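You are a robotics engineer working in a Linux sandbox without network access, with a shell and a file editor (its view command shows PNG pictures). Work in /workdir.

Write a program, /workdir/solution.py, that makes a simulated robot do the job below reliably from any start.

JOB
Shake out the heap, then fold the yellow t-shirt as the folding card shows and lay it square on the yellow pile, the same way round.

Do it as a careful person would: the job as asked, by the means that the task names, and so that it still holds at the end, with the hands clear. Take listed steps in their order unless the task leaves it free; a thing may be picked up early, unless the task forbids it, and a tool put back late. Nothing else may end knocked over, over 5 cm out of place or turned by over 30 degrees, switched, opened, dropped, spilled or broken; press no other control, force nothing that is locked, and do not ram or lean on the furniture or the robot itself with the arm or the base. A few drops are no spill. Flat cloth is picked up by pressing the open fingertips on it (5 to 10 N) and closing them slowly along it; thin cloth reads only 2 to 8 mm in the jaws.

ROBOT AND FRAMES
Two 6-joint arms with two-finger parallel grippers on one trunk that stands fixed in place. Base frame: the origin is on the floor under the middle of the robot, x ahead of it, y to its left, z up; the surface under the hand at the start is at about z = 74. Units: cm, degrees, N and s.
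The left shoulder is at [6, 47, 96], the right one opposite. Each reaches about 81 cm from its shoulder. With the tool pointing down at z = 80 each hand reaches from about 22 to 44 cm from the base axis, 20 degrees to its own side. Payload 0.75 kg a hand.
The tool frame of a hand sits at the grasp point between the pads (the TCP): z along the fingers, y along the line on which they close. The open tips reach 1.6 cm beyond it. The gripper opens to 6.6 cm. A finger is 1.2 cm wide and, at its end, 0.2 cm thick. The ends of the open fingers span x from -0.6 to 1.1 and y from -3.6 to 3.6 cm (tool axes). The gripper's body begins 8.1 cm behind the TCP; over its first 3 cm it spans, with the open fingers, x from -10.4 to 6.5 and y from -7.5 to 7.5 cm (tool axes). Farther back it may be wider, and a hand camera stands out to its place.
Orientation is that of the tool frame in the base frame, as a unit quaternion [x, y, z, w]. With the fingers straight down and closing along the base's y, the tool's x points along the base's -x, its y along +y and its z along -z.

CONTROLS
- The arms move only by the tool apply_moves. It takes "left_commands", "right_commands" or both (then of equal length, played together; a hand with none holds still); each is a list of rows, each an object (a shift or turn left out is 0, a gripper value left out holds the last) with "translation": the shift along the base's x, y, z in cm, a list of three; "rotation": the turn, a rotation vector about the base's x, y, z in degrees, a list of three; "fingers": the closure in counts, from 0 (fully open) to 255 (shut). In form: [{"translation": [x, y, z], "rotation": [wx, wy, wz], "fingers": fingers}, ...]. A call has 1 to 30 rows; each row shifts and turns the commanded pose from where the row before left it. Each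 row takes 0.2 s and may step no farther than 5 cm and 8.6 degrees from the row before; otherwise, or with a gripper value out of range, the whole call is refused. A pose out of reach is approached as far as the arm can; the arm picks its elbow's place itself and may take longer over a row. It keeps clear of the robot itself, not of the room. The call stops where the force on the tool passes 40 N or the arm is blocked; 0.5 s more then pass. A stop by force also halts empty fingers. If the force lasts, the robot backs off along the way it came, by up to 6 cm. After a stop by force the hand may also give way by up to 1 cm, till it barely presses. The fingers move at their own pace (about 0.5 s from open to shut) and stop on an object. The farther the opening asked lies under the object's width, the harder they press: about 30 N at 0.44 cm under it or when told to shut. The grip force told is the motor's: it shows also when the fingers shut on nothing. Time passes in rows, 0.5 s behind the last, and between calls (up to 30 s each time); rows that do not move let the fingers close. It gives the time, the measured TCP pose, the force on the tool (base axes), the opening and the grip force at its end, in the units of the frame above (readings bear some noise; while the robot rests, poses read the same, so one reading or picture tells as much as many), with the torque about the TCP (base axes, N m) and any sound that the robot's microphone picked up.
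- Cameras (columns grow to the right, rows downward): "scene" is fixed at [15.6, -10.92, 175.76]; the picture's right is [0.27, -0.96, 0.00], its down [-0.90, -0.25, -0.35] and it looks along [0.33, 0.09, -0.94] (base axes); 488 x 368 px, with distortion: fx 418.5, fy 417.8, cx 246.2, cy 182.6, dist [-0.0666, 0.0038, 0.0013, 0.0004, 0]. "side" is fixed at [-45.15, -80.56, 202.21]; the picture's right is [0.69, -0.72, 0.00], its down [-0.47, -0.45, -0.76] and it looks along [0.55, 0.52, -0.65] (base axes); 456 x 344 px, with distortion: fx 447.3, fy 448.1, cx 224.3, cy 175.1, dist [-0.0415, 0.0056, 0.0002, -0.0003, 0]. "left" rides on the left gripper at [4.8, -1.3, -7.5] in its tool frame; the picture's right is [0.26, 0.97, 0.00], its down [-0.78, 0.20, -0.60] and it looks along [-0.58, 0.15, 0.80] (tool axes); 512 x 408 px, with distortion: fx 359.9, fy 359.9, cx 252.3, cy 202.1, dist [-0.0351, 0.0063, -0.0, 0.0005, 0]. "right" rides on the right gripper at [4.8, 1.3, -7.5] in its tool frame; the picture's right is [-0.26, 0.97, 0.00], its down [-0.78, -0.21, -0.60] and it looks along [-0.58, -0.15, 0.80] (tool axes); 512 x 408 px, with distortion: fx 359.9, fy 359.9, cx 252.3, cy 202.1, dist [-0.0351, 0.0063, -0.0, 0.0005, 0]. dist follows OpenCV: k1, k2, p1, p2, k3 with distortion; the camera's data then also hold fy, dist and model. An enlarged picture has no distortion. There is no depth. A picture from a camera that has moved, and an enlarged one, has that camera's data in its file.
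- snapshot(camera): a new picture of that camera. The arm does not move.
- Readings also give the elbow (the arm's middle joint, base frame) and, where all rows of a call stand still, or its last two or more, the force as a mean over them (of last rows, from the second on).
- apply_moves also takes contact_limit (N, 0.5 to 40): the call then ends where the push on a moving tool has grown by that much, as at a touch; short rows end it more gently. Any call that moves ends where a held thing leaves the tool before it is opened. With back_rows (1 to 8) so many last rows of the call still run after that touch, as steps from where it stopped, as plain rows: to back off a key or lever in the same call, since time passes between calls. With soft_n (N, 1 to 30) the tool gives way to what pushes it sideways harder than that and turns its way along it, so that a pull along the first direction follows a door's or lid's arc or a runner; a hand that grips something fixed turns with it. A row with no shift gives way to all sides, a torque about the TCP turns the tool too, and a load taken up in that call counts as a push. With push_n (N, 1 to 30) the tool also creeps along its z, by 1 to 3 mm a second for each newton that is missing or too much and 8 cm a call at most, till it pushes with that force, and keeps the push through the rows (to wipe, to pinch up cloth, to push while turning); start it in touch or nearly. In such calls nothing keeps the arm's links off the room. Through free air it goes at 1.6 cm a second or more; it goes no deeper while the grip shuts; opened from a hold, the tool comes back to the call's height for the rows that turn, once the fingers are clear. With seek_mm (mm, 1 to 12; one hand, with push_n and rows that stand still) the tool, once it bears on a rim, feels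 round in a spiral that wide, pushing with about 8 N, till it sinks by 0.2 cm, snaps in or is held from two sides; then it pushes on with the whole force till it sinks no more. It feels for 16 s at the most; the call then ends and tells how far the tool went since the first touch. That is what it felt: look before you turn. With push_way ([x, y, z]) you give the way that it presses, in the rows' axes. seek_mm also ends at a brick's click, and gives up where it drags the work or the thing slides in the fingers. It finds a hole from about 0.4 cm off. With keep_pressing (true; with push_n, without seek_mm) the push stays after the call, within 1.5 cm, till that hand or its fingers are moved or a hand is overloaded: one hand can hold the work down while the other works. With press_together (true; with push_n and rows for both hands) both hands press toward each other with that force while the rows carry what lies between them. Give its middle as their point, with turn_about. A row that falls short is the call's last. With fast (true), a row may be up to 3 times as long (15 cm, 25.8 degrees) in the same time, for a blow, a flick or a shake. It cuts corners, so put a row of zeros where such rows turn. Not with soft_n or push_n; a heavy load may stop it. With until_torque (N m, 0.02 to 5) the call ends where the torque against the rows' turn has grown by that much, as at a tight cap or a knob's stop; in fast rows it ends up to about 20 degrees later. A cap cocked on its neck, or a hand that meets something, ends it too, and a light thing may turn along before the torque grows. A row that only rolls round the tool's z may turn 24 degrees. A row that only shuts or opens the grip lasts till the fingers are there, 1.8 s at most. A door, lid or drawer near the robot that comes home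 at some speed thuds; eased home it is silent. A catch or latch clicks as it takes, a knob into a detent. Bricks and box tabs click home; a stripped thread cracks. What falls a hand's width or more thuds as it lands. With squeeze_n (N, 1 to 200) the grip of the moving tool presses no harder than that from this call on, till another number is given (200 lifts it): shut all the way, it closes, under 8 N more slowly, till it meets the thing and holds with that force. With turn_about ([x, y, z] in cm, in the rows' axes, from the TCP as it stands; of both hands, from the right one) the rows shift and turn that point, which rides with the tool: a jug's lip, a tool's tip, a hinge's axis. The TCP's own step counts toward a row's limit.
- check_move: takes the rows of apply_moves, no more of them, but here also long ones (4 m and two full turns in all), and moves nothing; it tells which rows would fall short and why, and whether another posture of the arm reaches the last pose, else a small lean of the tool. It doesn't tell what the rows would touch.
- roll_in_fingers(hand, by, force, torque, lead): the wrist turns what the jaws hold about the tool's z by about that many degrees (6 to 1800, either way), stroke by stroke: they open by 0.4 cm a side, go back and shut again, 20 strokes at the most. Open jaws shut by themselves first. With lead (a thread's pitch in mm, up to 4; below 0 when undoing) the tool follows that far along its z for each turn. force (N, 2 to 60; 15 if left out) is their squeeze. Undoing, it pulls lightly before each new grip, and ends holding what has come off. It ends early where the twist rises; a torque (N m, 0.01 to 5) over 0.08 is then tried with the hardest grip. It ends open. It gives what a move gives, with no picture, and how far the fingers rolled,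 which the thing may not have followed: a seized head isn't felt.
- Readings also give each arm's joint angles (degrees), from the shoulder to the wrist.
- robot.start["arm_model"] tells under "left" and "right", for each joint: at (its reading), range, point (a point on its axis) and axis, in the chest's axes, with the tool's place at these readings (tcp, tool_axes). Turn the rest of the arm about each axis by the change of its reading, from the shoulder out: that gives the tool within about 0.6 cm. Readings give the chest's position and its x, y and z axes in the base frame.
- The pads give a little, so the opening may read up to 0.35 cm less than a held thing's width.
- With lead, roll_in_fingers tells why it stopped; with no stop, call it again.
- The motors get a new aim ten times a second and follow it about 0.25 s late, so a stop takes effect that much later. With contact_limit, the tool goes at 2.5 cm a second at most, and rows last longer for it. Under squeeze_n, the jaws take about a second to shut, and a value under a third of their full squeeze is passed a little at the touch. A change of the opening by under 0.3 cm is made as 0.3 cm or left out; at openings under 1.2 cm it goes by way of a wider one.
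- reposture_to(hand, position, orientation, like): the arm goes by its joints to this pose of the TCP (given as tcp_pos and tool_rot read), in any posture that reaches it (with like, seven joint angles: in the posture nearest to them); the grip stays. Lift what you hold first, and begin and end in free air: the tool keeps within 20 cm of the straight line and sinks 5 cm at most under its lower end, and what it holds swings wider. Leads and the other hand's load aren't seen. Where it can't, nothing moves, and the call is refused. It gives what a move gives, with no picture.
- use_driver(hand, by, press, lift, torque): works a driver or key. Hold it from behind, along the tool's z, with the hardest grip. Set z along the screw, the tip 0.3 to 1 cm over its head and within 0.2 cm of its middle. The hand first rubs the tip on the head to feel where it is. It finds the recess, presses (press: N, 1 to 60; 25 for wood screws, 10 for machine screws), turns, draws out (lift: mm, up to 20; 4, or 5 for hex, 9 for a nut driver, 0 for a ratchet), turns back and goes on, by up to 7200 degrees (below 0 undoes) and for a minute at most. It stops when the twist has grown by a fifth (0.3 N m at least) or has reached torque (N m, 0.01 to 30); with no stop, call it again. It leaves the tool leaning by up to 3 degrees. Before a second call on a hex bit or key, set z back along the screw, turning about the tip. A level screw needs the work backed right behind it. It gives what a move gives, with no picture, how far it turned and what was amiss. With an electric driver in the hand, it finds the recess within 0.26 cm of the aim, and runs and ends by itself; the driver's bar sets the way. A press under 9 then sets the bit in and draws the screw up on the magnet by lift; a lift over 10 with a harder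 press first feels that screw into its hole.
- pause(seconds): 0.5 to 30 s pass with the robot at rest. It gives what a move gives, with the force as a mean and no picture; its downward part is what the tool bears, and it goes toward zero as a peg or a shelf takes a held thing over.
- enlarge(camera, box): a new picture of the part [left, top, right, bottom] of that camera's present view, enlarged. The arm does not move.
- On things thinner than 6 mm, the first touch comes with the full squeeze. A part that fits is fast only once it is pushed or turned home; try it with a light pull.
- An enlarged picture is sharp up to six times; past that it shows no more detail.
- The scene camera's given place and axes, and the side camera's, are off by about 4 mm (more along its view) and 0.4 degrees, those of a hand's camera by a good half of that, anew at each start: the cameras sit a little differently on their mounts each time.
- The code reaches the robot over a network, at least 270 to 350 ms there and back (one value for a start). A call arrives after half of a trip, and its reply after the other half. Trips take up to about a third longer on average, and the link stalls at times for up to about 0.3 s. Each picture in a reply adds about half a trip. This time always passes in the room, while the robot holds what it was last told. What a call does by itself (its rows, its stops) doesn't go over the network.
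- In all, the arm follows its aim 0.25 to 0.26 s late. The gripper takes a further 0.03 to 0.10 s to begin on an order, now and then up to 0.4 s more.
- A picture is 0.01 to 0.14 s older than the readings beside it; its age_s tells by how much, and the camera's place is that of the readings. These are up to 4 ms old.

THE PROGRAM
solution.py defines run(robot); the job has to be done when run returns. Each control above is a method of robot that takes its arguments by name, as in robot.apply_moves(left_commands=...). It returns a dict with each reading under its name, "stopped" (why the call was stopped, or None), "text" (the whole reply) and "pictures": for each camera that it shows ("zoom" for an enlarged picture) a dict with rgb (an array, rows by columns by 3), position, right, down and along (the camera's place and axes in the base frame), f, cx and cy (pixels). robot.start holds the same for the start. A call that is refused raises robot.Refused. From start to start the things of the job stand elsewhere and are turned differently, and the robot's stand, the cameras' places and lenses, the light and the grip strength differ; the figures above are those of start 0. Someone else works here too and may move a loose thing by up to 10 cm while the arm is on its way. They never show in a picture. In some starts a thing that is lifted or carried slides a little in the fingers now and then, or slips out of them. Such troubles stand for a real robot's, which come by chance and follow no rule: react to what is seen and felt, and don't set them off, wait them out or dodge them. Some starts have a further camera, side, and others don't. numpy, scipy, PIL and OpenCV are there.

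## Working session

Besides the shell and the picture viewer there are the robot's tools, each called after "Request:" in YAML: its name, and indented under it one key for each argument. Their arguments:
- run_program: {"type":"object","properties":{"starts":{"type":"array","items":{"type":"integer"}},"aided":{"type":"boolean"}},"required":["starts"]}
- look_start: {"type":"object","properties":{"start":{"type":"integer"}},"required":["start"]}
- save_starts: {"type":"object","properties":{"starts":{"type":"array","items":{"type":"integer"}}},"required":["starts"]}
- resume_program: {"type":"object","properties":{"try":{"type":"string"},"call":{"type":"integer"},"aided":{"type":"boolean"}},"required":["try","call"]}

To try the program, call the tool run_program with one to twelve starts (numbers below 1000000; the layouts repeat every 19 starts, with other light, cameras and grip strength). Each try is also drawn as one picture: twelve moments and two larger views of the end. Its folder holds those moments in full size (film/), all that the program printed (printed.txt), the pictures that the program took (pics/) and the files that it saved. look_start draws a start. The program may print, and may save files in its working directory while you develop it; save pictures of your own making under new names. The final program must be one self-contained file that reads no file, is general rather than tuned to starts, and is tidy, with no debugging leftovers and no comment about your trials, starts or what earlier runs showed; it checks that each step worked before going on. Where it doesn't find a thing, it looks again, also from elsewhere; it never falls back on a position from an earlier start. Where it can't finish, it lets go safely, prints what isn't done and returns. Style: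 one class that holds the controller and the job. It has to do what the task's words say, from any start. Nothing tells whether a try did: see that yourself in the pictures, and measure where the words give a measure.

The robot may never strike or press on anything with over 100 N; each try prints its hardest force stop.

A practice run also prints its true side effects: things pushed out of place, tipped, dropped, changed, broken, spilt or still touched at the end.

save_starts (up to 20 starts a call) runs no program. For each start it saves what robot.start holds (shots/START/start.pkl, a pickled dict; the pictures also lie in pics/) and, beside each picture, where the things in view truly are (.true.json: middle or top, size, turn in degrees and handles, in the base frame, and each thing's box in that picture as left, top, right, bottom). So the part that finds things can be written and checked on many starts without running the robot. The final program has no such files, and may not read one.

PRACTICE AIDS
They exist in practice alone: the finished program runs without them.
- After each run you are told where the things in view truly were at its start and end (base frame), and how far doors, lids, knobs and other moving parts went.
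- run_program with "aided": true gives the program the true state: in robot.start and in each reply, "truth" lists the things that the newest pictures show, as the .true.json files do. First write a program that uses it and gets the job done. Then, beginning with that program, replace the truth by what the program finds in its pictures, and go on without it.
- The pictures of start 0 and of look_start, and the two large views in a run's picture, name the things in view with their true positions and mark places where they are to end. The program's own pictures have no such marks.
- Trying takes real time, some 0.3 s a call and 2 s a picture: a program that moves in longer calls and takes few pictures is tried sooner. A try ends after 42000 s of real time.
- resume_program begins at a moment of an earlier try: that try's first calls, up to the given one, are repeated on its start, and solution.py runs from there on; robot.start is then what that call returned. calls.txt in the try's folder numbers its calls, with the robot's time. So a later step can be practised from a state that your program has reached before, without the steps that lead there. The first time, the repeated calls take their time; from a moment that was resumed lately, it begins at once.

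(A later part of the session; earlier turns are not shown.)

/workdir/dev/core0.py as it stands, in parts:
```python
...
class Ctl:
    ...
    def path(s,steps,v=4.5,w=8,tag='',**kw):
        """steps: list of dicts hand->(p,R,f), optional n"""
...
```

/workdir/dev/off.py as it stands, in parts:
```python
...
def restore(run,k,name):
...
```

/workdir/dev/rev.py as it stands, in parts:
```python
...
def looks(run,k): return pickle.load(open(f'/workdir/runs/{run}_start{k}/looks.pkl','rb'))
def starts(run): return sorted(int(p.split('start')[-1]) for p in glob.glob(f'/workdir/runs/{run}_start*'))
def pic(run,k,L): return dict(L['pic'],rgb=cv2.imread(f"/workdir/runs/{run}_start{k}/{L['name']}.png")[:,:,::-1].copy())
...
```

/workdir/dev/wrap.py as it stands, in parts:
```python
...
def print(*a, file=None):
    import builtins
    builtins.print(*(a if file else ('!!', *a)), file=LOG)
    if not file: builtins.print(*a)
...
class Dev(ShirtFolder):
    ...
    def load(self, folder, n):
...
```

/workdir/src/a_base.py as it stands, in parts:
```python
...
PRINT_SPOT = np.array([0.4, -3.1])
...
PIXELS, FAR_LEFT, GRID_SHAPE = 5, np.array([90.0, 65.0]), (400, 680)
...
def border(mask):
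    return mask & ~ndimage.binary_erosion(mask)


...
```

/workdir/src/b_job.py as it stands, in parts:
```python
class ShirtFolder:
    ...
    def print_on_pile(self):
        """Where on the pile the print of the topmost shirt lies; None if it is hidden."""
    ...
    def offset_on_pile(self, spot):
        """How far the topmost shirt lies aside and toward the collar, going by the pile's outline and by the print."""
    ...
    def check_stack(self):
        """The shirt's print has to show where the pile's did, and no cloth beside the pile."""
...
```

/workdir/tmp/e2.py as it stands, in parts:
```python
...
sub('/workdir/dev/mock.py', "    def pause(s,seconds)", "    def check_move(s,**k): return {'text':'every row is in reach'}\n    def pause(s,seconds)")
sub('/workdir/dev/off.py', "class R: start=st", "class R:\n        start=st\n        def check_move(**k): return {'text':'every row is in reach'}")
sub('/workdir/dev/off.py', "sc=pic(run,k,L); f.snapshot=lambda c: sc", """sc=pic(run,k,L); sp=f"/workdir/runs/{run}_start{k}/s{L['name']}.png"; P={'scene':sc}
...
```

```bash
cd /workdir; sed -n 480,790p src/b_job.py
```

```text
    def lay_aside(self, height=115):
        """Lay what is held on the free part of the table, with the held part to the left, and let go."""
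        hands, x = sorted(self.held), max(38, self.edge + 12)
        places = {'left': -6, 'right': -24} if len(hands) == 2 else {hands[0]: -14}

        def over(z, onward=0):
            return {hand: self.carrying(hand, (x, places[hand] + onward, z)) for hand in hands}

        self.move({**self.raised(hands, 8), 'speed': 4}, over(height, 19), over(115), over(94),
                  {**over(TABLE + 2, min(self.pile_side() - 5, 3) - max(places.values())), 'speed': 4}, speed=7)
        self.let_go(*hands)

    def hang_and_trail(self, length):
        """Shake the shirt by one corner, then trail it over the table so that its lowest corner lies free.

        length is how far it hangs down at most; if it turns out to be much shorter, it is trailed once more.
        """
        x, first = max(40, self.edge + 14), min(self.pile_side() - 4, 10)
        last = max(first - length + 15, self.right_limit + 3)
        self.move({**self.raised(['right'], 8), 'speed': 4},
                  {'right': self.carrying('right', (41, -15, TABLE + length + 3))}, speed=10)
        self.shake('right')
        self.move({'right': self.carrying('right', (x, first, TABLE + length - 7)), 'speed': 7}, {},
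                  {'right': self.carrying('right', (x, first, TABLE + length - 14))},
                  {'right': self.carrying('right', (x, last, TABLE + length - first + last))})
        self.find_shirt()
        corner = trailing_corner(self.shirt)
        if norm(corner - SHOULDER['left'][:2]) > 68 and length > 45:
            self.hang_and_trail(max(length - max(first - 6 - corner[1], 8), 38))

    def hang_and_drape(self):
        """Shake the shirt by two opposite corners and drape it so that a third lies free."""
        gap = np.clip(self.gap() + 6, 30, 49.5)
        y = min(self.pile_side() - 3, max(8, self.right_limit + 55))

        def both(x, z, slack=0):
            return {'left': self.carrying('left', (x, y, z)), 'right': self.carrying('right', (x, y - gap + slack, z))}

        start = min(max(62, self.edge + 36), self.far_limit(y - gap + 10, y + 5) - 4)
        self.move({**self.raised(['left'], 6), 'speed': 3}, both(44, 100), both(46, 124), speed=8)
        self.shake(*HANDS)
        last = both(self.edge + 5.5, TABLE + 3, 2)
        last['left'] = self.carrying('left', last['left'][:3], twist=last['left'][5] - 110)
        self.move(both(start, 109), both(self.edge + 6, 90), {**last, 'speed': 5})
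        self.find_shirt()

    def stretched(self, left, right, gap):
        """Poses at two points, with the right one shifted along y so that they are gap apart."""
        left, right = within_reach('left', np.r_[left, 0, 0, 0])[:3], np.array(right, float)
        right[1] = left[1] - np.sqrt(max(gap ** 2 - (right - left)[0] ** 2 - (right - left)[2] ** 2, 400))
        return {'left': self.carrying('left', left), 'right': self.carrying('right', right)}

    def hem_line(self):
        """The y at which the flat shirt's hem is to lie, so that there is room for its collar on the right."""
        return max(min(self.right_limit + 53, self.pile_side() - 4, 12), min(self.right_limit + 49.5, 19),
                   min(self.pile_side() - 6, 6))

    def choose_frame(self):
        """Decide where the flat shirt is to lie: between the things on the table, with its collar to the right.

        Returns the y along which the left hand carries the hem, and the x up to which the table is free there.
        """
        hem = self.hem_line()
        far = self.far_limit(hem - 16, hem + 2)
        middle = np.clip(far - 22, max(35.5, min(31 + 0.5 * hem, far - 20)), max(38.5, 32 + 0.6 * hem))
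        self.frame = np.array([max(self.edge + 12.3, middle), hem + HEM_CORNER[1], -90.0])
        return hem - 2, far

    def spread_out(self):
        """Shake the shirt by two corners and unroll it on the table toward the robot. The left hand keeps its hold."""
        (y, far), way = self.choose_frame(), heading(175)
        ends = place([(-14, -33), (-22, 0)], self.frame)

        def stage(rest, lift=0, back=0):
            hanging = np.maximum(rest + (ends - ends[1]) @ way, 0)[:, None]
            ahead = hanging + 6 * min(rest / 22, 1) - back
            left, right = np.hstack([ends - way * ahead, TABLE + 1.7 + hanging + lift])
            left[0] = min(left[0], self.frame[0] + 26, far)
            return self.stretched(left, right + max(ROBOT_FRONT + 1.5 - right[0], 0) * np.array([1, 0, 1.5]), 32)

        self.move({**self.raised(HANDS, 5), 'speed': 3}, stage(49, 13, 24), speed=7)
        self.shake(*HANDS)
        self.move(stage(49, 5), {'rows': 2}, speed=4)
        self.follow([stage(rest) for rest in np.linspace(49, 0, 25)], speed=4)
        self.let_go('right')
        self.find_shirt()

    # ------------------------------------------------------------ measuring the shirt in its frame

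    def own_cloth(self):
        return local(GRID[self.shirt], self.frame)

    def far_corners(self):
        """The far corner of the hem and the tip of the far sleeve."""
        own = self.own_cloth()
        return furthest(own[own[:, 1] < max(-15, own[:, 1].min() + 1)], (1, -1)), furthest(own, (1, 0.1))

    def side_at(self, side, low, high):
        """Where the cloth ends on one side of the middle line, between two places along it."""
        own = self.own_cloth()
        return side * np.median([(side * own[abs(own[:, 1] - v) < 0.3, 0]).max(initial=0)
                                 for v in np.linspace(low, high, 9)])

    def middle_at(self, low, high):
        return (self.side_at(1, low, high) + self.side_at(-1, low, high)) / 2

    def end_at(self, end, u):
        """Where the cloth ends toward its collar (1) or its hem (-1), so far beside the middle line."""
        own = self.own_cloth()
        return end * (end * own[abs(own[:, 0] - u) < 0.5, 1]).max(initial=0)

    def ends(self):
        places = np.linspace(-7, 7, 15)
        return np.median([self.end_at(-1, u) for u in places]), np.percentile([self.end_at(1, u) for u in places], 85)

    def side_line(self, side):
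        """How far from the middle line a folded side runs at the hem and at the sleeve, and how ragged it is."""
        u, v = local(self.rim, self.frame).T
        beside = (side * u > 6) & (v > -31) & (v < 6)
        expect(np.ptp(np.r_[v[beside], -12]) > 10, 'a side of the shirt is not to be seen')
        slope, at_sleeve = theilslopes(side * u[beside], v[beside], method='joint')[:2]
        ragged = np.percentile(abs(side * u[beside] - at_sleeve - slope * v[beside]), 95)
        return np.array([at_sleeve - 33 * slope, at_sleeve]), ragged

    # ------------------------------------------------------------ folding

    def print_shows(self):
        return (self.view.purple & shrink(self.shirt, 2)).sum() > 0.6 * PIXELS ** 2

    def lay_face_down(self):
        """Turn the shirt over until it lies flat and face down. Its near side folds in as it comes down."""
        face_up, was_flat = self.print_shows(), True
        for _ in range(4 + face_up):
            self.turn_over(spread=not face_up)
            face_up, flat = not face_up or self.print_shows(), self.fit_frame(-6)
            if flat and not face_up and self.near_side_is_in():
                return
            expect(flat or was_flat, 'the shirt stays rumpled')
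            was_flat = flat
        raise RuntimeError('the shirt did not come to lie flat')

    def far_side(self, beyond=0):
        """Points of the rim by the hem's far corner and on the far shoulder; None if the shirt does not lie open.

        The second point is the first one, beyond some distance from the middle line, where the shoulder lies flat.
        """
        (corner, tip), own = self.far_corners(), local(GRID[border(self.shirt)], self.frame)
        ring = own[abs(norm(own - corner) - 1.6) < 0.2]
        sleeve = self.rim[norm(local(self.rim, self.frame) - tip + (0, 2)) < 15]
        if not len(ring) or len(sleeve) < 50 or self.shirt.sum() < OPEN_AREA:
            return None
        frame, misfit = register(sleeve, traced(OUTLINE), np.r_[place(tip - SLEEVE_TIP, self.frame), self.frame[2]])
        seam = traced([MID_SHOULDER, *HALF_OUTLINE[2:4]])
        distance, nearest = cKDTree(own).query(local(place(seam, frame), self.frame))
        flat = ((distance < 1.6) * (1 + (seam[:, 0] > beyond))).argmax()
        spots = place([furthest(ring, (-1, -1)), own[nearest[flat]]], self.frame)
        fits = norm(tip - SLEEVE_TIP) < 14 and abs(frame[2] - self.frame[2]) < 24 and np.median(misfit) < 0.6
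        if fits and 33 < norm(spots[0] - spots[1]) < 50:
            return SimpleNamespace(spots=spots, shoulder=seam[flat])
        return None

    def far_side_grips(self, beyond, deeper):
        side = self.far_side(beyond)
        expect(side, 'the shirt does not lie open')
        along = unit(side.spots[0] - side.spots[1])
        ways = unit(normals(self.shirt, side.spots) + (along, -along))
        return {hand: self.edge_grips(hand, spot - (inside + deeper) * way, bearing(way), inside + 1.55 + deeper, 5)
                for hand, spot, way, inside in zip(HANDS, side.spots, ways, (2.4, 2.0))}

    def turn_over(self, spread):
        """Lift the far side by its hem and its shoulder, shake the shirt and trail it, taut, toward the robot.

        With spread, all of its width is drawn out. The side by which it is held is folded in at the end.
        """
        beyond, last_height = (16.8, 0.5) if spread else (0, 3.5)
        self.take(partial(self.far_side_grips, beyond))
        held = np.array([HEM_CORNER + (-1.8, 1.8), self.far_side(beyond).shoulder - (0.3, 1.5)])
        (y, far), taut = self.choose_frame(), np.ptp(held[:, 1])
        gap = np.clip(taut, self.gap() - 0.3, self.gap() + (4 if self.gap() > 34 else 2))
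        y -= max(taut - gap, 0)
        side, lengths = self.frame[0] + HEM_CORNER[0] + 2.3, HEM_CORNER[0] + held[:, 0]
        spare = np.clip(min(67, far - 0.5) - side, 0, 7)

        def stage(share, over=0):
            heights = lengths + share * (last_height - lengths)
            x = side + spare * (1 - share) - trailing(lengths, heights) + (0, 1.2 * min(over, 9))
            left, right = np.column_stack([np.maximum(x, ROBOT_FRONT + 4), (y, y), TABLE + 1.7 + heights + over])
            return self.stretched(left, right, gap)

        self.move({**self.raised(HANDS, 5), 'speed': 3}, self.stretched((50, y, 129), (50, 0, 125.5), gap), speed=7)
        self.shake(*HANDS)
        self.move(stage(0, 13), {'rows': 2}, speed=6)
        self.follow([stage(0, 9)] + [stage(share) for share in np.linspace(0, 1, 16) ** 1.6], speed=4)
        self.find_shirt()
        self.fit_frame(2)
        now = local([self.aim[hand] for hand in HANDS], self.frame)[:, 0]
        inward = np.clip(held[:, 0] - (18.4, 19.2) - now, -2.5, 14)
        ends = self.stretched(*(at(self.aim[hand][:2] + (x, 0), TABLE + 1.7) for hand, x in zip(HANDS, inward)), gap)
        self.move({hand: arc(self.aim[hand], ends[hand], 1.8) for hand in HANDS}, speed=3)
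        self.smooth_and_let_go(*HANDS)
        self.find_shirt()

    def fit_frame(self, beyond):
        """Fit the frame to the outline beyond a line along the shirt. Returns whether that is a flat shirt's."""
        frame = self.frame
        for _ in range(2):
            u, v = local(self.rim, frame).T
            expect((u > beyond).sum() > 100, 'the shirt does not lie open')
            frame, _ = register(self.rim[(u > beyond) & ((u < 15) | (v < -10))], traced(OUTLINE), frame)
        own = local(self.rim, frame)
        misfit = cKDTree(traced(OUTLINE)).query(own[own[:, 0] > beyond])[0]
        corners = sample(depth_in(self.shirt), place([HEM_CORNER, SLEEVE_TIP], frame))
        if np.median(misfit) > 0.8 or abs(frame[2] - self.frame[2]) > 10:
            return False
        self.frame = frame
        return np.percentile(misfit, 92) < 1.45 and (corners > (-3.0, -2.2)).all()

    def near_side_is_in(self):
        line, ragged = self.side_line(-1)
        return (abs(line - FOLDED_HALF[0]) < (2.3, 1.7)).all() and ragged < 1.5

    def far_corner_grips(self, deeper):
        """Pinches that close across the shirt, at the far corner of the hem and at the tip of the far sleeve."""
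        corner, tip = self.far_corners()
        side = self.side_at(1, corner[1] + 1, corner[1] + 2)
        spot = side - 2.4 - deeper, self.end_at(-1, side - 1.5) + 1.8 + deeper / 2
        grips = {hand: [grip for grip in self.corner_grips(hand, place(point, self.frame), deeper / 2)
                        if abs(wrap(grip.pose[5] - self.frame[2], 180)) < 36]
                 for hand, point in zip(HANDS, (corner, tip))}
        if not deeper:
            sweeps = self.edge_grips('left', place(spot, self.frame), self.frame[2] + 90, 3.9, 4)
            grips['left'] = list(sweeps) or grips['left']
        return grips

    def folded_over(self, hand, line, slack, z, lean):
        """A hand's pose mirrored in a line along the shirt, and leaning further as the cloth turns over."""
        pose, across = self.aim[hand], axes(self.frame[2])[0]
        u, v = local(self.where(hand), self.frame)
        return self.carrying(hand, at(place((2 * line - u + slack, v), self.frame), TABLE + z),
                             pose[3:5] + (lean - 2 * pose[3:5] @ across) * across,
                             pose[5] - 2 * wrap(pose[5] - self.frame[2], 180))

    def fold_far_side(self):
        """Fold the far side and its sleeve in; the hands stop short and go the rest by what the camera sees."""
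        lines = np.clip(2 * FOLDED_HALF[0] - self.side_line(-1)[0], 8.5, 12)
        self.take(self.far_corner_grips)
        self.move({'left': arc(self.aim['left'], self.folded_over('left', lines[0], 1.8, 2.5, 25), 4),
                   'right': arc(self.aim['right'], self.folded_over('right', lines[1], 3.5, 4.5, 41), 7)}, speed=3)
        self.find_shirt()
        further = np.clip((2.2, 2.7) * (self.side_line(1)[0] - lines), -1, (4.5, 7))[:, None] * axes(self.frame[2])[0]
        self.move({hand: self.aim[hand] - np.r_[shift, 0, 0, 0, 0] for hand, shift in zip(HANDS, further)}, speed=2)
        self.let_go(*HANDS)
        self.find_shirt()
        line, ragged = self.side_line(1)
        expect(abs(line - lines).max() < 2 and ragged < 1.5, 'the far side did not fold along its line')

    def hem_grips(self, deeper):
        """Pinches that sweep up all layers of the hem, as near to the strip's two sides as the hands can get."""
        grips = dict.fromkeys(HANDS, [])
        for (hand, side), inset in product(zip(HANDS, (1, -1)), (2.1, 3.2, 4.3, 5.4)):
            u = self.side_at(side, -33, -28) - inset * side
            spot = place((u, self.end_at(-1, u) + 3.1 + deeper), self.frame)
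            sweeps = self.edge_grips(hand, spot, self.frame[2] + 180, 5 + deeper, 7, (-20, 60))
            grips[hand] = grips[hand] or list(sweeps)
        return grips

    def fold_hem(self):
        """Draw the strip to where both hands reach its collar, and fold the hem up to that. Returns the new length."""
        self.take(self.hem_grips, force=8, thickness=0.8, least=(0.265, 0.2, 0.14))
        middle, hem_middle = self.middle_at(-2, 7), self.middle_at(-33, -28)
        shoulders = (self.end_at(1, middle - 8.6) + self.end_at(1, middle + 8.6)) / 2
        places = {hand: local(self.aim[hand], self.frame)[0] - hem_middle + middle for hand in HANDS}
        height = self.draw_strip(*place([(hem_middle, -33), (middle, shoulders)], self.frame))

        def carried(hand, short, z, turned):
            point, twist = place((places[hand], shoulders - 5 - short), self.frame), self.aim[hand][5]
            return self.carrying(hand, at(point, TABLE + z), (0, -10) if hand == 'left' else (5, 30),
                                 twist - 2 * turned * wrap(twist + 90 - self.frame[2], 180))

        path = resampled([(20, min(height, 19), 0.4), (14, 17, 0.5), (8, 13, 0.7), (3, 8, 0.9), (0, 4, 1)],
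                         np.linspace(0, 1, 9))
        self.follow([kept_apart({hand: carried(hand, *stage) for hand in HANDS}) for stage in path], speed=3)
        self.move({hand: self.aim[hand] + self.lag(hand) * (1, 1, 0, 0, 0, 0) for hand in HANDS})
        self.let_go(*HANDS)
        self.find_shirt()
        fold, collar = self.ends()
        width = self.side_at(1, fold + 3, collar - 4) - self.side_at(-1, fold + 3, collar - 4)
        expect(abs(width - 20.6) < 1.9 and abs(collar - fold - 24.9) < 1.7, 'the hem did not fold to the right size')
        return collar - fold

    def draw_strip(self, hem, collar):
        """Raise the hem and carry it along until the collar end has slid into reach. Returns the hem's height."""
        goal, own = np.array([max(39.3, self.edge + 11.6), -11.5]), local(self.rim, self.frame)
        out = goal[0] - hem[0] + 0.7 * (goal - (hem + collar) / 2)[0]
        x, y = self.aim['right'][:2] + (out, 0) - SHOULDER['right'][:2]
        along = min(np.sqrt(74.5 ** 2 - x ** 2) - y, goal[1] - collar[1] - 3)
        height = np.clip(14 + (goal[1] - collar[1] - along - 3) / 0.85, 14, 23)
        self.follow([{hand: self.aim[hand] + np.r_[share * np.array([out, along, height]), 0, 0, 0] for hand in HANDS}
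                     for share in ((0.5, 0.2, 0.4), (1, 1, 1))], speed=3)
        self.find_shirt()
        self.frame = self.frame + np.r_[goal - collar, 0]
        for _ in range(2):
            u, v = local(self.rim, self.frame).T
            self.frame, misfit = register(self.rim[(v > -2) & (abs(u) < 17)], own[own[:, 1] > -6], self.frame, 20)
        expect(np.median(misfit) < 0.8, 'the shirt did not slide along as a whole')
        return height

    # ------------------------------------------------------------ stacking

    def pusher(self, way, length, turn, overhang):
        """The hand and the poses that push the pile by a side, or None.
```

```bash
cd /workdir; sed -n 790,1080p src/b_job.py
```

```text
        """The hand and the poses that push the pile by a side, or None.

        overhang is how far the fingers' face may lean over the pile.
        """
        side = round(wrap(way - self.pile[2]) / 90) % 2
        lever = -130 * np.radians(turn) / length
        if abs(lever) > FOLDED_HALF[side] - 4.5:
            return None

        def spot(share, gap):
            middle, now = after_push(self.pile, way, share * length, share * turn)[:2], way + share * turn
            return np.r_[middle - (FOLDED_HALF[1 - side] + gap) * heading(now) + lever * heading(now + 90), now]

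        touch, hands = 0.6 - 1.1 * heading(way - self.pile[2])[0], [hand for hand in HANDS if hand not in self.held]
        for gap, tilt, hand in product((3.6, touch + 2.2, 2.6), range(-12, overhang + 1, 4), hands):
            spots = [spot(0, gap), *(spot(share, touch) for share in (0, 0.33, 0.67, 1)), spot(1, 3)]
            for facing, lean in ((180, tilt), (0, 12 - tilt)):
                turns = [wrap(now + facing - outward(hand, (x, y))) for x, y, now in spots]
                poses = [np.r_[x, y, TABLE + 1.1, lean * heading(now + facing), outward(hand, (x, y)) + turned]
                         for (x, y, now), turned in zip(spots, turns)]
                if (max(np.abs(turns)) < 160 and poses[0][0] > ROBOT_FRONT + 0.9
                        and all(arm_can(hand, pose[:3], pose[None, 3:5], 58.0)[0] and off_deck(pose) > 0.3
                                for pose in poses)
                        and (heading(way)[0] > -0.7 or self.off_card(poses[0]))
                        and off_body(self.for_motors(hand, poses[0]))
                        and self.reaches(hand, poses[0] + 14 * RISE, poses[0], poses[-2])):
                    return hand, poses
        return None

    def slide_pile(self, shortfall, enough, overhang=24, nearest=39, keep_left_of=-np.inf):
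        """Push the pile until the shortfall of its frame is small enough, or no push lessens it."""
        def room(pile):
            return pile[:2] - (max(self.edge + 9, nearest), keep_left_of + half_spans(pile)[1])

        for _ in range(6):
            if shortfall(self.pile) <= enough:
                return
            options, least_room = [], np.minimum(room(self.pile) - 0.6, 0)
            ways = [way for way in self.pile[2] + np.arange(0, 360, 90)
                    if self.pile[1] - 16 * heading(way)[1] > keep_left_of]
            for push in product(ways, np.arange(2, 19, 1.5), np.arange(-36, 37, 4)):
                end = after_push(self.pile, *push)
                if (room(end) > least_room).all() and shortfall(end) < shortfall(self.pile) - 0.5:
                    options.append((shortfall(end) + 0.04 * push[1] + 0.045 * abs(push[2]), push))
            plans = ((push, self.pusher(*push, overhang)) for _, push in sorted(options))
            push, plan = next((item for item in plans if item[1]), (None, None))
            if plan is None:
                return
            hand, poses = plan
            self.pile_was.append(self.pile)
            self.move({hand: poses[0] + 14 * RISE, 'opening': FULL_OPENING, 'speed': 10}, {}, {hand: poses[0] + RISE})
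            sag = self.lag(hand) * RISE
            self.move({hand: poses[0] + sag}, {hand: [pose + sag for pose in poses[1:-1]], 'speed': 1.3},
                      {hand: poses[-1] + sag})
            self.park(hand)
            self.pile = after_push(self.pile, *push)
            self.look()

    def make_room(self, y):
        """Push the pile aside until all of it lies to the left of y."""
        self.slide_pile(lambda pile: max(y + 1.5 - pile[1] + half_spans(pile)[1], 0), 1.5)

    def fetch_pile(self):
        """Push the pile to where the right hand, too, can lay its corner of the shirt on it."""
        home, packet_end = (self.pile_was or [self.pile])[0], GRID[self.shirt][:, 1].max() + 0.7

        def beyond(pile):
            return max(norm(place((-9.2, 6.7), pile) - SHOULDER['right'][:2]) - 72.5, 0)

        def shortfall(pile):
            beside_packet = np.r_[pile[0], min(pile[1], packet_end + half_spans(pile)[1]), pile[2]]
            askew = max(abs(wrap(pile[2] - 8)) - 11, 0) + 3 * max(abs(wrap(pile[2] - home[2])) - 15, 0)
            return beyond(pile) + 1.5 * beyond(beside_packet) + 0.1 * askew

        self.slide_pile(shortfall, 1.4, keep_left_of=packet_end)
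        self.slide_pile(beyond, 2.5, nearest=36.5, keep_left_of=packet_end)
        expect(beyond(self.pile) < 3.5, 'the pile is out of reach of the right hand')

    def side_at_collar(self, side):
        """Where the packet ends on one side, near its collar; there its lower half may be the narrower one."""
        collar = self.ends()[1]
        body, shoulder = (side * self.side_at(side, collar - far, collar - near) for far, near in ((9, 3), (3.3, 2.5)))
        return side * np.clip(shoulder + 0.35, body - 1.1, body)

    def collar_grips(self, deeper):
        """Pinches that sweep up all layers of the packet at the two corners beside the collar."""
        collar, tilt, grips = self.ends()[1], 9 - 5 * deeper, {}
        for hand, side, outer in zip(HANDS, (-1, 1), (-38, 45)):
            spot = self.side_at_collar(side) - (3.25 + 1.2 * deeper) * side, collar - 7
            sweep = partial(self.edge_grips, hand, place(spot, self.frame), self.frame[2] + outer, 6.4)
            grips[hand] = list(sweep(tilt, (-12, 12), 66)) or sweep(tilt / 2, (-24, 24), 80)
        return grips

    def take_collar_end(self, length):
        """Take the packet by its collar end. Returns what it is like."""
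        self.take(self.collar_grips, force=10, thickness=2, least=(0.47, 0.44, 0.4))
        collar = self.ends()[1]
        fold = collar - length
        near, far = map(self.side_at_collar, (-1, 1))
        frame = np.r_[place((self.middle_at(fold + 3, collar - 6), fold), self.frame), self.frame[2]]
        held = {hand: np.r_[self.where(hand)[:3], self.aim[hand][3:]] for hand in HANDS}
        return SimpleNamespace(frame=frame, grips=held, length=length, half_width=(far - near) / 2,
                               hang=np.mean([local(grip, frame)[1] for grip in held.values()]))

    def holding(self, packet, frame, v, z, hung, pitch=0.0):
        """The hands' poses over a frame that lies on the packet's fold and faces as its collar first did.

        As the packet comes to hang, they draw its top edge straight; with pitch they tip that edge over.
        """
        poses, across, turned = {}, axes(frame[2])[0], frame[2] - packet.frame[2]
        for (hand, grip), inward in zip(packet.grips.items(), (1, -1)):
            lean = grip[3:5] @ axes(packet.frame[2]).T @ axes(frame[2])
            ridge = heading(grip[5] + turned) * np.sign(inward * heading(grip[5] + turned) @ across)
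            slant = abs(wrap(grip[5] + 90 - packet.frame[2], 180)) + lean @ ridge
            lying = np.r_[place((local(grip, packet.frame)[0], v), frame), z, lean, grip[5] + turned]
            tip = place((-inward * (packet.half_width - 1.4), v), frame)
            twist = max(frame[2] + 90 + inward * pitch, outward(hand, tip) - 165)
            poses[hand] = lying + hung * (np.r_[tip, z, inward * slant * across, twist] - lying)
        return kept_apart(poses)

    def levelled(self, poses):
        """Poses that make up for the arms' sag, but not for the pull of the cloth between the hands."""
        return {hand: pose + self.lag(hand) * (1, 0, 1, 0, 0, 0) for hand, pose in poses.items()}

    def laying_frame(self, packet, v=0.0, miss=(0, 0)):
        """The frame under the hands, when they have gone v from over the pile's fold toward its collar.

        It makes up for a packet that hangs crooked, so that it would miss its place by that much.
        """
        (aside, too_far), share = miss, v / packet.hang
        u = 1.6 * share - 1.2 - aside * (1.73 - 1.33 * share)
        facing = packet.frame[2] + wrap(self.pile[2] + 270 - packet.frame[2]) - 90
        return np.r_[place((u, v + 0.1 - too_far - packet.length / 2), self.pile), facing - 2.5 + 2.2 * aside]

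    def swing_round(self, packet):
        """Lift the packet until it hangs, and turn it round on the way to the pile."""
        hang, first, last = packet.hang, packet.frame, self.laying_frame(packet)
        high, lifted = PILE_TOP + hang + 4, np.r_[place((0, hang / 2), first), first[2]]
        rising = [(hang - 1, TABLE + 6, 0), (0.7 * hang, TABLE + 0.75 * hang, 0.15), (hang / 2, TABLE + hang + 2, 0.3),
                  (hang / 2, high, 0.3)]
        self.follow([self.holding(packet, first, *stage) for stage in rising]
                    + [self.holding(packet, lifted + share * (last - lifted), 0, high, 0.3 + 0.7 * share)
                       for share in np.linspace(0.1, 1, 10)], speed=3.5)
        expect(min(map(self.width, HANDS)) > 0.32, 'some layers slipped from the fingers')

    def lay_on_pile(self, packet):
        """Set the fold on the pile's and lay the packet down backward; if it lands amiss, raise it and aim anew."""
        hang, miss = packet.hang, np.zeros(2)
        path = resampled([(0, hang + 1.5, 0), (0.5, hang - 0.5, 12), (0.5 * hang, 0.75 * hang, 25),
                          (0.8 * hang, 0.45 * hang, 38), (hang, 4, 50)], np.linspace(0, 1, 9))

        def over(v, z, pitch=0.0):
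            return self.holding(packet, self.laying_frame(packet, v, miss), 0, PILE_TOP + z, 1, pitch)

        for tries_left in (2, 1, 0):
            self.follow([self.levelled(over(0, hang + 5)), over(0, hang + 2.5)], speed=2)
            for stages in (path[:1], path[1:5], path[5:]):
                self.follow([self.levelled(over(*stage)) for stage in stages], speed=3)
            offset = self.offset_on_pile(self.print_on_pile())
            if (abs(offset) < (0.7, 0.9)).all() or not tries_left:
                return
            self.follow([self.levelled(over(*stage)) for stage in [*path[::-1], (0, hang + 4)]], speed=3)
            miss = np.clip(miss + (0.85, 0.9) * offset, -2.5, 2.5)

    def stack(self, length):
        """Turn the packet over onto the pile, and smooth the corners by which it was held."""
        packet = self.take_collar_end(length)
        self.print_spot, self.pile_top = None, PILE_TOP + 2.5
        self.swing_round(packet)
        self.lay_on_pile(packet)
        self.let_go(*HANDS)
        for start, end in (((0, -1), (0, 13.5)), ((2, -1), (9.5, 12.5)), ((-2, -1), (-9.5, 12.5))):
            self.stroke(start, end)
        self.park('left')
        self.check_stack()

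    def stroke(self, start, end):
        """Brush the shirt on the pile with the spread fingers of the left hand."""
        first, last = (np.r_[point, PILE_TOP + 3.1, 0, 0, self.pile[2] - 180]
                       for point in place([start, end], self.pile))
        self.move({'left': first + 12 * RISE, 'opening': 4, 'speed': 10}, {}, {'left': first + 3 * RISE})
        sag = self.lag('left') * RISE
        self.move({'left': [first + sag, last + sag]}, {'left': last + 8 * RISE}, speed=2.5)

    def print_on_pile(self):
        """Where on the pile the print of the topmost shirt lies; None if it is hidden."""
        self.look()
        view, distance = self.pile_view(self.pictures), norm(GRID - place(PRINT_SPOT, self.pile))
        purple = largest(view.purple & (distance < 13))
        area = purple.sum() / PIXELS ** 2
        expect(area > 7 or view.yellow[distance < 4].mean() < 0.7, 'the folded shirt has come open')
        return local(GRID[purple].mean(0), self.pile) if area > (14 if self.held else 19) else None

    def offset_on_pile(self, spot):
        """How far the topmost shirt lies aside and toward the collar, going by the pile's outline and by the print."""
        offset = np.zeros(2) if spot is None else spot - PRINT_SPOT
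        view = merged(*(top_view(picture, PILE_TOP + 0.7) for picture in self.pictures))
        stack = largest(shrink(view.yellow | view.purple, 0.4) & (norm(GRID - self.pile[:2]) < 22))
        u, v = local(GRID[stack], self.pile).T
        left, right = ((side * u[abs(v + 8) < 2]).max(initial=0) + 0.4 for side in (1, -1))
        if min(left, right) > 8.4 and left + right < 24.3:
            offset[0] = (left - right) / 2
        return offset

    def check_stack(self):
        """The shirt's print has to show where the pile's did, and no cloth beside the pile."""
        spot = self.print_on_pile()
        beside = cloth_in(self.view) & (norm(GRID - self.pile[:2]) < 24) & ~self.pile_cover(2.2)
        square = not shrink(beside & ~self.view.doubtful, 0.4).any() and abs(self.offset_on_pile(spot)[0]) < 1.4
        expect(square and not self.shirt_shows(), 'the shirt does not lie square on the pile')
        expect(spot is not None and (abs(spot - PRINT_SPOT) < (2.0, 1.7)).all(),
               'the shirt does not lie smooth and face up on the pile')
        self.print_spot = spot

    def clear_pile(self):
        """Take the shirt off the pile, by its middle or by a part that hangs over."""
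        def on_top(deeper):
            spot = at(place((0, 10 * deeper - 2), self.pile), PILE_TOP)
            return {'left': [self.grip('left', 0, within_reach('left', np.r_[spot, 0, 0, outward('left', spot)]), 4.5)]}

        self.look()
        if not self.shirt_shows():
            self.take(on_top, thickness=2.5)
        elif (self.shirt & self.pile_cover(2)).any():
            self.take_corner('left', lambda shirt: GRID.reshape(-1, 2)[depth_in(shirt).argmax()])
        if self.held:
            self.move(self.raised(['left'], 22), speed=4)
            self.lay_aside()
        self.print_spot, self.pile_top = PRINT_SPOT, PILE_TOP
        self.look()

    def return_pile(self):
        """Push the pile back the way it came."""
        places = self.pile_was[::-1]
        for goal in places:
            if pile_distance(places[-1], self.pile) > 3.2:
                self.slide_pile(partial(pile_distance, goal), 2.2 if goal is places[-1] else 2.8, 0, min(goal[0], 39))
        for goal in places[-1:]:
            self.slide_pile(partial(pile_distance, goal), 4.0, 12, min(goal[0], 39))
        self.pile_was = places[-1:]

    # ------------------------------------------------------------ the job

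    def attempt(self):
        if self.print_spot is None:
            self.clear_pile()
        if self.pile_was and self.pile[1] < self.pile_was[0][1]:
            self.return_pile()
        self.shake_out()
        self.make_room(12)
        self.lay_face_down()
        self.fold_far_side()
        length = self.fold_hem()
        self.fetch_pile()
        self.stack(length)

    def succeeds(self, step):
        """Run a step. If it goes wrong, say why, take the free hands away and lay down whatever is held."""
        troubles = RuntimeError, ValueError, IndexError, self.robot.Refused
        try:
            step()
            return True
        except troubles as trouble:
            print(f'A step went wrong: {trouble}.')
        remedies = [partial(self.let_go, hand) for hand in HANDS[::-1] if hand not in self.held]
        if any(self.aim[hand][2] > TABLE + 7 or self.shirt.sum() < OPEN_AREA for hand in self.held):
            remedies.append(partial(self.lay_aside, 132))
        for remedy in remedies + [partial(self.let_go, hand) for hand in HANDS]:
            with suppress(*troubles):
                remedy()
        return False

    def run(self):
        """Do the job. Where a step goes wrong, the shirt is shaken out and folded anew."""
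        ready = any(self.succeeds(self.survey) for _ in range(2))
        stacked = ready and any(self.succeeds(self.attempt) for _ in range(MOST_ATTEMPTS)
                                if self.state['time_s'] < PATIENCE)
        any(self.succeeds(self.return_pile) for _ in range(2))
        if not stacked:
            print('Not done: the shirt does not lie neatly folded on its pile.')
        if self.pile_was and pile_distance(self.pile_was[0], self.pile) > 5:
            print('Not done: the pile is not back in its place.')


def run(robot):
    ShirtFolder(robot).run()
```

```bash
cd /workdir; cp src/a_base.py dev/a_base_v8.py; cp src/b_job.py dev/b_job_v8.py; cat dev/off.py; cat tmp/st.py | head -60
```

```text
"""Offline: rebuild the controller's state at a saved look. f=restore(run,k,name)"""
import sys; sys.path.insert(0,'/workdir/dev')
from rev import *
exec(open('/workdir/src/b_job.py').read())
def restore(run,k,name):
    L=[L for L in looks(run,k) if re.search(name,L['name'])][0] if isinstance(name,str) else name
    st=pickle.load(open(f'/workdir/shots/{k if k<38 else k%19}/start.pkl','rb'))
    class R:
        start=st
        def check_move(**k): return {'text':'every row is in reach'}
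    f=ShirtFolder(R); all_=pickle.load(open(f'/workdir/runs/{run}_start{k}/states.pkl','rb'))
    f.__dict__.update(all_[L['call']]); f.free=np.unpackbits(all_['free']).reshape(GRID_SHAPE)>0
    if f.edge: f.obstacles=GRID[grow(shrink(~f.free,1.0),1.0)&(GRID[...,0]>f.edge+4)]
    sc=pic(run,k,L); sp=f"/workdir/runs/{run}_start{k}/s{L['name']}.png"; P={'scene':sc}
    if f.side_shift is None: f.side_shift=np.zeros(3)
    if os.path.exists(sp): P['side']=dict(f.cams['side'],rgb=cv2.imread(sp)[:,:,::-1].copy())
    else: st['pictures'].pop('side',None)
    f.snapshot=lambda c: P[c]
    f.look(); f.L=L; f.all=all_
    return f
import sys; sys.path.insert(0,'/workdir/dev')
from rev import *
run=sys.argv[1]; tags=sys.argv[2].split(','); ims=[];lab=[]; S=int(os.environ.get('S',260))
for k in map(int,sys.argv[3:]):
    for tag in tags:
        t,cam=tag.split(':') if ':' in tag else (tag,'scene')
        fs=sorted(glob.glob(f'/workdir/runs/{run}_start{k}/z_{t}*_{cam}.png'),key=lambda f:int(re.search(r'(\d+)_\w+.png',f).group(1)) if re.search(r'(\d+)_\w+.png',f) else 0)
        im=cv2.imread(fs[-1]) if fs else np.zeros((S,S,3),np.uint8)
        s=S/max(im.shape[:2]); im=cv2.resize(im,None,fx=s,fy=s,interpolation=cv2.INTER_AREA); o=np.zeros((S,S,3),np.uint8); o[:im.shape[0],:im.shape[1]]=im[:S,:S]
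        ims.append(o); lab.append(f'{k} {tag}')
cv2.imwrite('/workdir/tmp/a.png',montage(ims,len(tags),lab,1))
```

```bash
cd /workdir; cat > tmp/san.py <<'EOF'
import sys; sys.path.insert(0,'/workdir/dev')
exec(open('/workdir/dev/off.py').read())
import glob,os
f=restore('055',280,'v15'); print('280 v15 area',f.shirt.sum()/25, 'doubtful in shirt',(f.view.doubtful&f.shirt).sum()/25)
for run in ('047','052','055'):
    for d in sorted(glob.glob(f'/workdir/runs/{run}_start*')):
        k=int(d.split('start')[1])
        try:
            Ls=looks(run,k); all_=pickle.load(open(d+'/states.pkl','rb'))
        except Exception as e:
            print(run,k,'no data'); continue
        for L in Ls:
            s=all_.get(L['call'])
            if s and s.get('print_spot',1) is None and s.get('pile_top',0)>80:
                try:
                    f=restore(run,k,L)
                    if not hasattr(f,'bare') or f.bare is None: f.bare=np.zeros(GRID_SHAPE,bool)
                    held=sorted(f.held)
                    try:
                        spot=f.print_on_pile(); off=f.offset_on_pile(spot)
                        msg=''
                        if not held:
                            try: f.check_stack(); msg='OK'
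                            except RuntimeError as e: msg=str(e)[:45]
                        print(run,k,L['name'],'held' if held else 'free',None if spot is None else np.round(spot-PRINT_SPOT,1),np.round(off,1),msg)
                    except RuntimeError as e: print(run,k,L['name'],held,e)
                except Exception as e: print(run,k,L['name'],'ERR',repr(e))
EOF
timeout 550 python tmp/san.py 2>&1 | tail -90
```

```text
047 85 v42_stack free None [0. 0.] the shirt does not lie smooth and face up on 
047 85 v43_stack free None [0. 0.] the shirt does not lie smooth and face up on 
047 85 v44_stack free None [0. 0.] the shirt does not lie smooth and face up on 
047 85 v45_clear_pile free None [0. 0.] the shirt does not lie smooth and face up on 
047 87 v18_stack held [ 1.5 -0.3] [ 1.  -0.3] 
047 87 v19_stack free None [1. 0.] the shirt does not lie smooth and face up on 
047 87 v20_stack free [1.1 2. ] [1.2 2. ] the shirt does not lie smooth and face up on 
047 87 v21_stack free [1.1 2. ] [1.2 2. ] the shirt does not lie smooth and face up on 
047 93 v17_stack held [-0.4 -0.6] [-0.3 -0.6] 
047 93 v18_stack held [ 0.6 -0.7] [ 0.7 -0.7] 
047 93 v19_stack free [ 0.5 -0.7] [ 0.6 -0.7] OK
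047 93 v20_stack free [0.7 0. ] [0.6 0. ] OK
047 93 v21_stack free [0.7 0. ] [0.6 0. ] OK
047 94 v17_stack ['left', 'right'] the folded shirt has come open
047 94 v18_stack [] the folded shirt has come open
047 94 v19_stack [] the folded shirt has come open
047 94 v20_stack [] the folded shirt has come open
047 94 v21_clear_pile [] the folded shirt has come open
047 99 v17_stack held [-0.3  0. ] [0.3 0. ] 
047 99 v18_stack held [ 0.4 -0.2] [ 1.1 -0.2] 
047 99 v19_stack free [ 0.3 -0.4] [ 1.1 -0.4] OK
047 99 v20_stack free [ 0.3 -0.2] [ 1.1 -0.2] OK
047 99 v21_stack free [ 0.3 -0.2] [ 1.1 -0.2] OK
052 213 v18_stack held [0.3 0.5] [0.2 0.5] 
052 213 v19_stack free [0.3 0.4] [0.2 0.4] OK
052 213 v20_stack free [0.4 1.1] [0.3 1.1] OK
052 213 v21_stack free [0.4 1.1] [0.3 1.1] OK
052 216 v23_stack held [-0.1  0.2] [-1.1  0.2] 
052 216 v24_stack free [-0.4 -0. ] [-1.1 -0. ] OK
052 216 v25_stack free [-0.5  0.4] [-1.1  0.4] OK
052 216 v26_stack free [-0.5  0.4] [-1.1  0.4] OK
052 217 v33_stack held [0.8 2. ] [1.3 2. ] 
052 217 v34_stack free [0.8 2.2] [1.4 2.2] the shirt does not lie square on the pile
052 217 v35_stack free [1.1 3.1] [1.4 3.1] the shirt does not lie square on the pile
052 217 v36_stack free [1.1 3.1] [1.4 3.1] the shirt does not lie square on the pile
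052 217 v37_clear_pile free [1.1 3.1] [1.4 3.1] the shirt does not lie square on the pile
052 223 v20_stack held [-0.9  0.7] [-1.3  0.7] 
052 223 v21_stack held [0.3 0.5] [-0.   0.5] 
052 223 v22_stack free [-0.   0.4] [0.1 0.4] OK
052 223 v23_stack free [-0.1  0.7] [0.1 0.7] OK
052 223 v24_stack free [-0.1  0.7] [0.1 0.7] OK
052 48 v20_stack held [-0.6 -0.4] [-0.9 -0.4] 
052 48 v21_stack held [ 0.6 -0.4] [ 0.5 -0.4] 
052 48 v22_stack free [ 0.7 -0.3] [ 0.6 -0.3] OK
052 48 v23_stack free [ 0.6 -0.1] [ 0.5 -0.1] OK
052 48 v24_stack free [ 0.6 -0.1] [ 0.5 -0.1] OK
052 81 v20_stack held [-0.7  0.9] [-0.2  0.9] 
052 81 v21_stack held [0.4 0.7] [1.2 0.7] 
052 81 v22_stack free [0.3 0.5] [1.2 0.5] OK
052 81 v23_stack free [0.3 0.7] [1.2 0.7] OK
052 81 v24_stack free [0.3 0.7] [1.2 0.7] OK
052 94 v21_stack held [-0.3 -0.5] [ 0.2 -0.5] 
052 94 v22_stack held [-0.4 -0.3] [ 0.1 -0.3] 
052 94 v23_stack held [ 0.3 -0.4] [ 0.9 -0.4] 
052 94 v24_stack free [ 0.1 -0.6] [ 0.7 -0.6] OK
052 94 v25_stack free [0.4 0.9] [0.8 0.9] OK
052 94 v26_stack free [0.4 0.9] [0.8 0.9] OK
055 220 v30_stack held [-0.2  0.7] [0.5 0.7] 
055 220 v31_stack held [-0. -0.] [ 1. -0.] 
055 220 v32_stack free [-0.2  0.1] [1.  0.1] OK
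055 220 v33_stack free [-0.2  0.7] [0.9 0.7] OK
055 220 v34_stack free [-0.2  0.6] [0.9 0.6] OK
055 240 v19_stack held [-0.  -0.1] [-0.3 -0.1] 
055 240 v20_stack free [-0.1 -0.1] [-0.2 -0.1] OK
055 240 v21_stack free [-0.1  0.3] [-0.2  0.3] OK
055 240 v22_stack free [-0.1  0.3] [-0.2  0.3] OK
055 245 v18_stack ['left', 'right'] the folded shirt has come open
055 245 v19_clear_pile free [-0.5 -0.6] [-0.6 -0.6] the shirt does not lie square on the pile
055 263 v19_stack held [0.7 0.6] [0.2 0.6] 
055 263 v20_stack free [0.5 0.6] [0.2 0.6] OK
055 263 v21_stack free [0.1 1.3] [0.2 1.3] OK
055 263 v22_stack free [0.  1.3] [0.2 1.3] OK
055 270 v18_stack held [0.5 1. ] [-0.3  1. ] 
055 270 v19_stack held [ 0.6 -0.3] [ 0.  -0.3] 
055 270 v20_stack free [ 0.5 -0.3] [ 0.  -0.3] OK
055 270 v21_stack free [ 0.4 -0. ] [ 0. -0.] OK
055 270 v22_stack free [ 0.4 -0. ] [ 0. -0.] OK
055 77 v20_stack held [-0.1 -0.1] [-0.8 -0.1] 
055 77 v21_stack free [0. 0.] [-0.7  0. ] OK
055 77 v22_stack free [-0.8  1.7] [-0.9  1.7] the shirt does not lie smooth and face up on 
055 77 v23_stack free [-0.8  1.7] [-0.9  1.7] the shirt does not lie smooth and face up on 
055 77 v24_clear_pile free [-0.8  1.7] [-0.9  1.7] the shirt does not lie smooth and face up on 
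055 85 v20_stack ['left', 'right'] the folded shirt has come open
055 85 v21_clear_pile free [-1.4  1.1] [-1.3  1.1] the shirt does not lie square on the pile
055 97 v19_stack held [-1.7  1.1] [-0.2  1.1] 
055 97 v20_stack held [ 1.1 -0.2] [ 2.1 -0.2] 
055 97 v21_stack held [0. 0.] [1.4 0. ] 
055 97 v22_stack free [0.1 0. ] [1.4 0. ] the shirt does not lie square on the pile
055 97 v23_stack free [0.5 0.6] [1.5 0.6] the shirt does not lie square on the pile
055 97 v24_stack free [0.5 0.6] [1.5 0.6] the shirt does not lie square on the pile
```

```bash
cd /workdir; cat > tmp/san2.py <<'EOF'
import sys; sys.path.insert(0,'/workdir/dev')
exec(open('/workdir/dev/off.py').read())
f=restore('055',280,'v15'); print('280 v15 area',f.shirt.sum()/25, 'doubtful in shirt',(f.view.doubtful&f.shirt).sum()/25)
im=f.view.rgb.copy(); im[border(f.shirt)]=(255,0,0)
cv2.imwrite('/workdir/tmp/a.png',im[:,:,::-1])
EOF
python tmp/san2.py; cat src/a_base.py src/b_job.py > solution.py; python -c "import solution; print('ok')"; python -m pyflakes solution.py 2>&1 | head; grep -n "open(\|truth\|imwrite\|pickle" solution.py
```

```text
280 v15 area 911.0 doubtful in shirt 75.96
ok
python3.13: No module named pyflakes
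```

View /workdir/tmp/a.png

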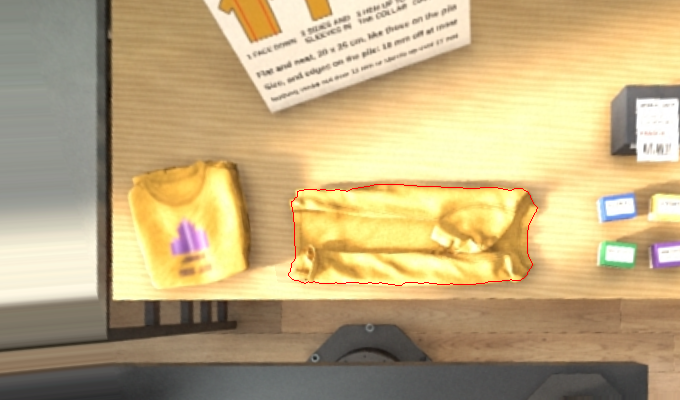

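Request:
run_program:
  starts: [13]
  aided: true

```text
start 13: the program ran to its end; ended at 38 s after 22 calls; force stops 0; side effects: none; picture: runs/056_start13/film.png
truly, at the start (base frame, cm): yellow t-shirt middle [54.0, 15.1, 77.5], its own corners (two of the hem, then the upper outer ends) [[59.5, 11.6, 74.1], [52.7, 13.0, 74.1], [48.7, 24.3, 74.1], [55.8, 19.3, 74.1]], the middle of its top edge [54.9, 17.6, 81.6], 17% lying open; folded yellow t-shirt middle [37.8, 33.4, 77.1], turned -35.0 degrees; folded yellow t-shirt middle [37.7, 35.1, 75.0], turned -38.0 degrees; folding card middle [65.2, 48.2, 88.5], turned -33.0 degrees
truly, at the end (base frame, cm): yellow t-shirt middle [54.0, 15.1, 77.5], its own corners (two of the hem, then the upper outer ends) [[59.5, 11.6, 74.1], [52.7, 13.0, 74.1], [48.7, 24.3, 74.1], [55.8, 19.3, 74.1]], the middle of its top edge [54.9, 17.6, 81.6], 17% lying open; folded yellow t-shirt middle [37.8, 33.4, 77.1], turned -35.0 degrees; folded yellow t-shirt middle [37.7, 35.1, 75.0], turned -38.0 degrees
A step went wrong: the table does not lie in reach of both hands.
A step went wrong: the table does not lie in reach of both hands.
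Not done: the shirt does not lie neatly folded on its pile.
```

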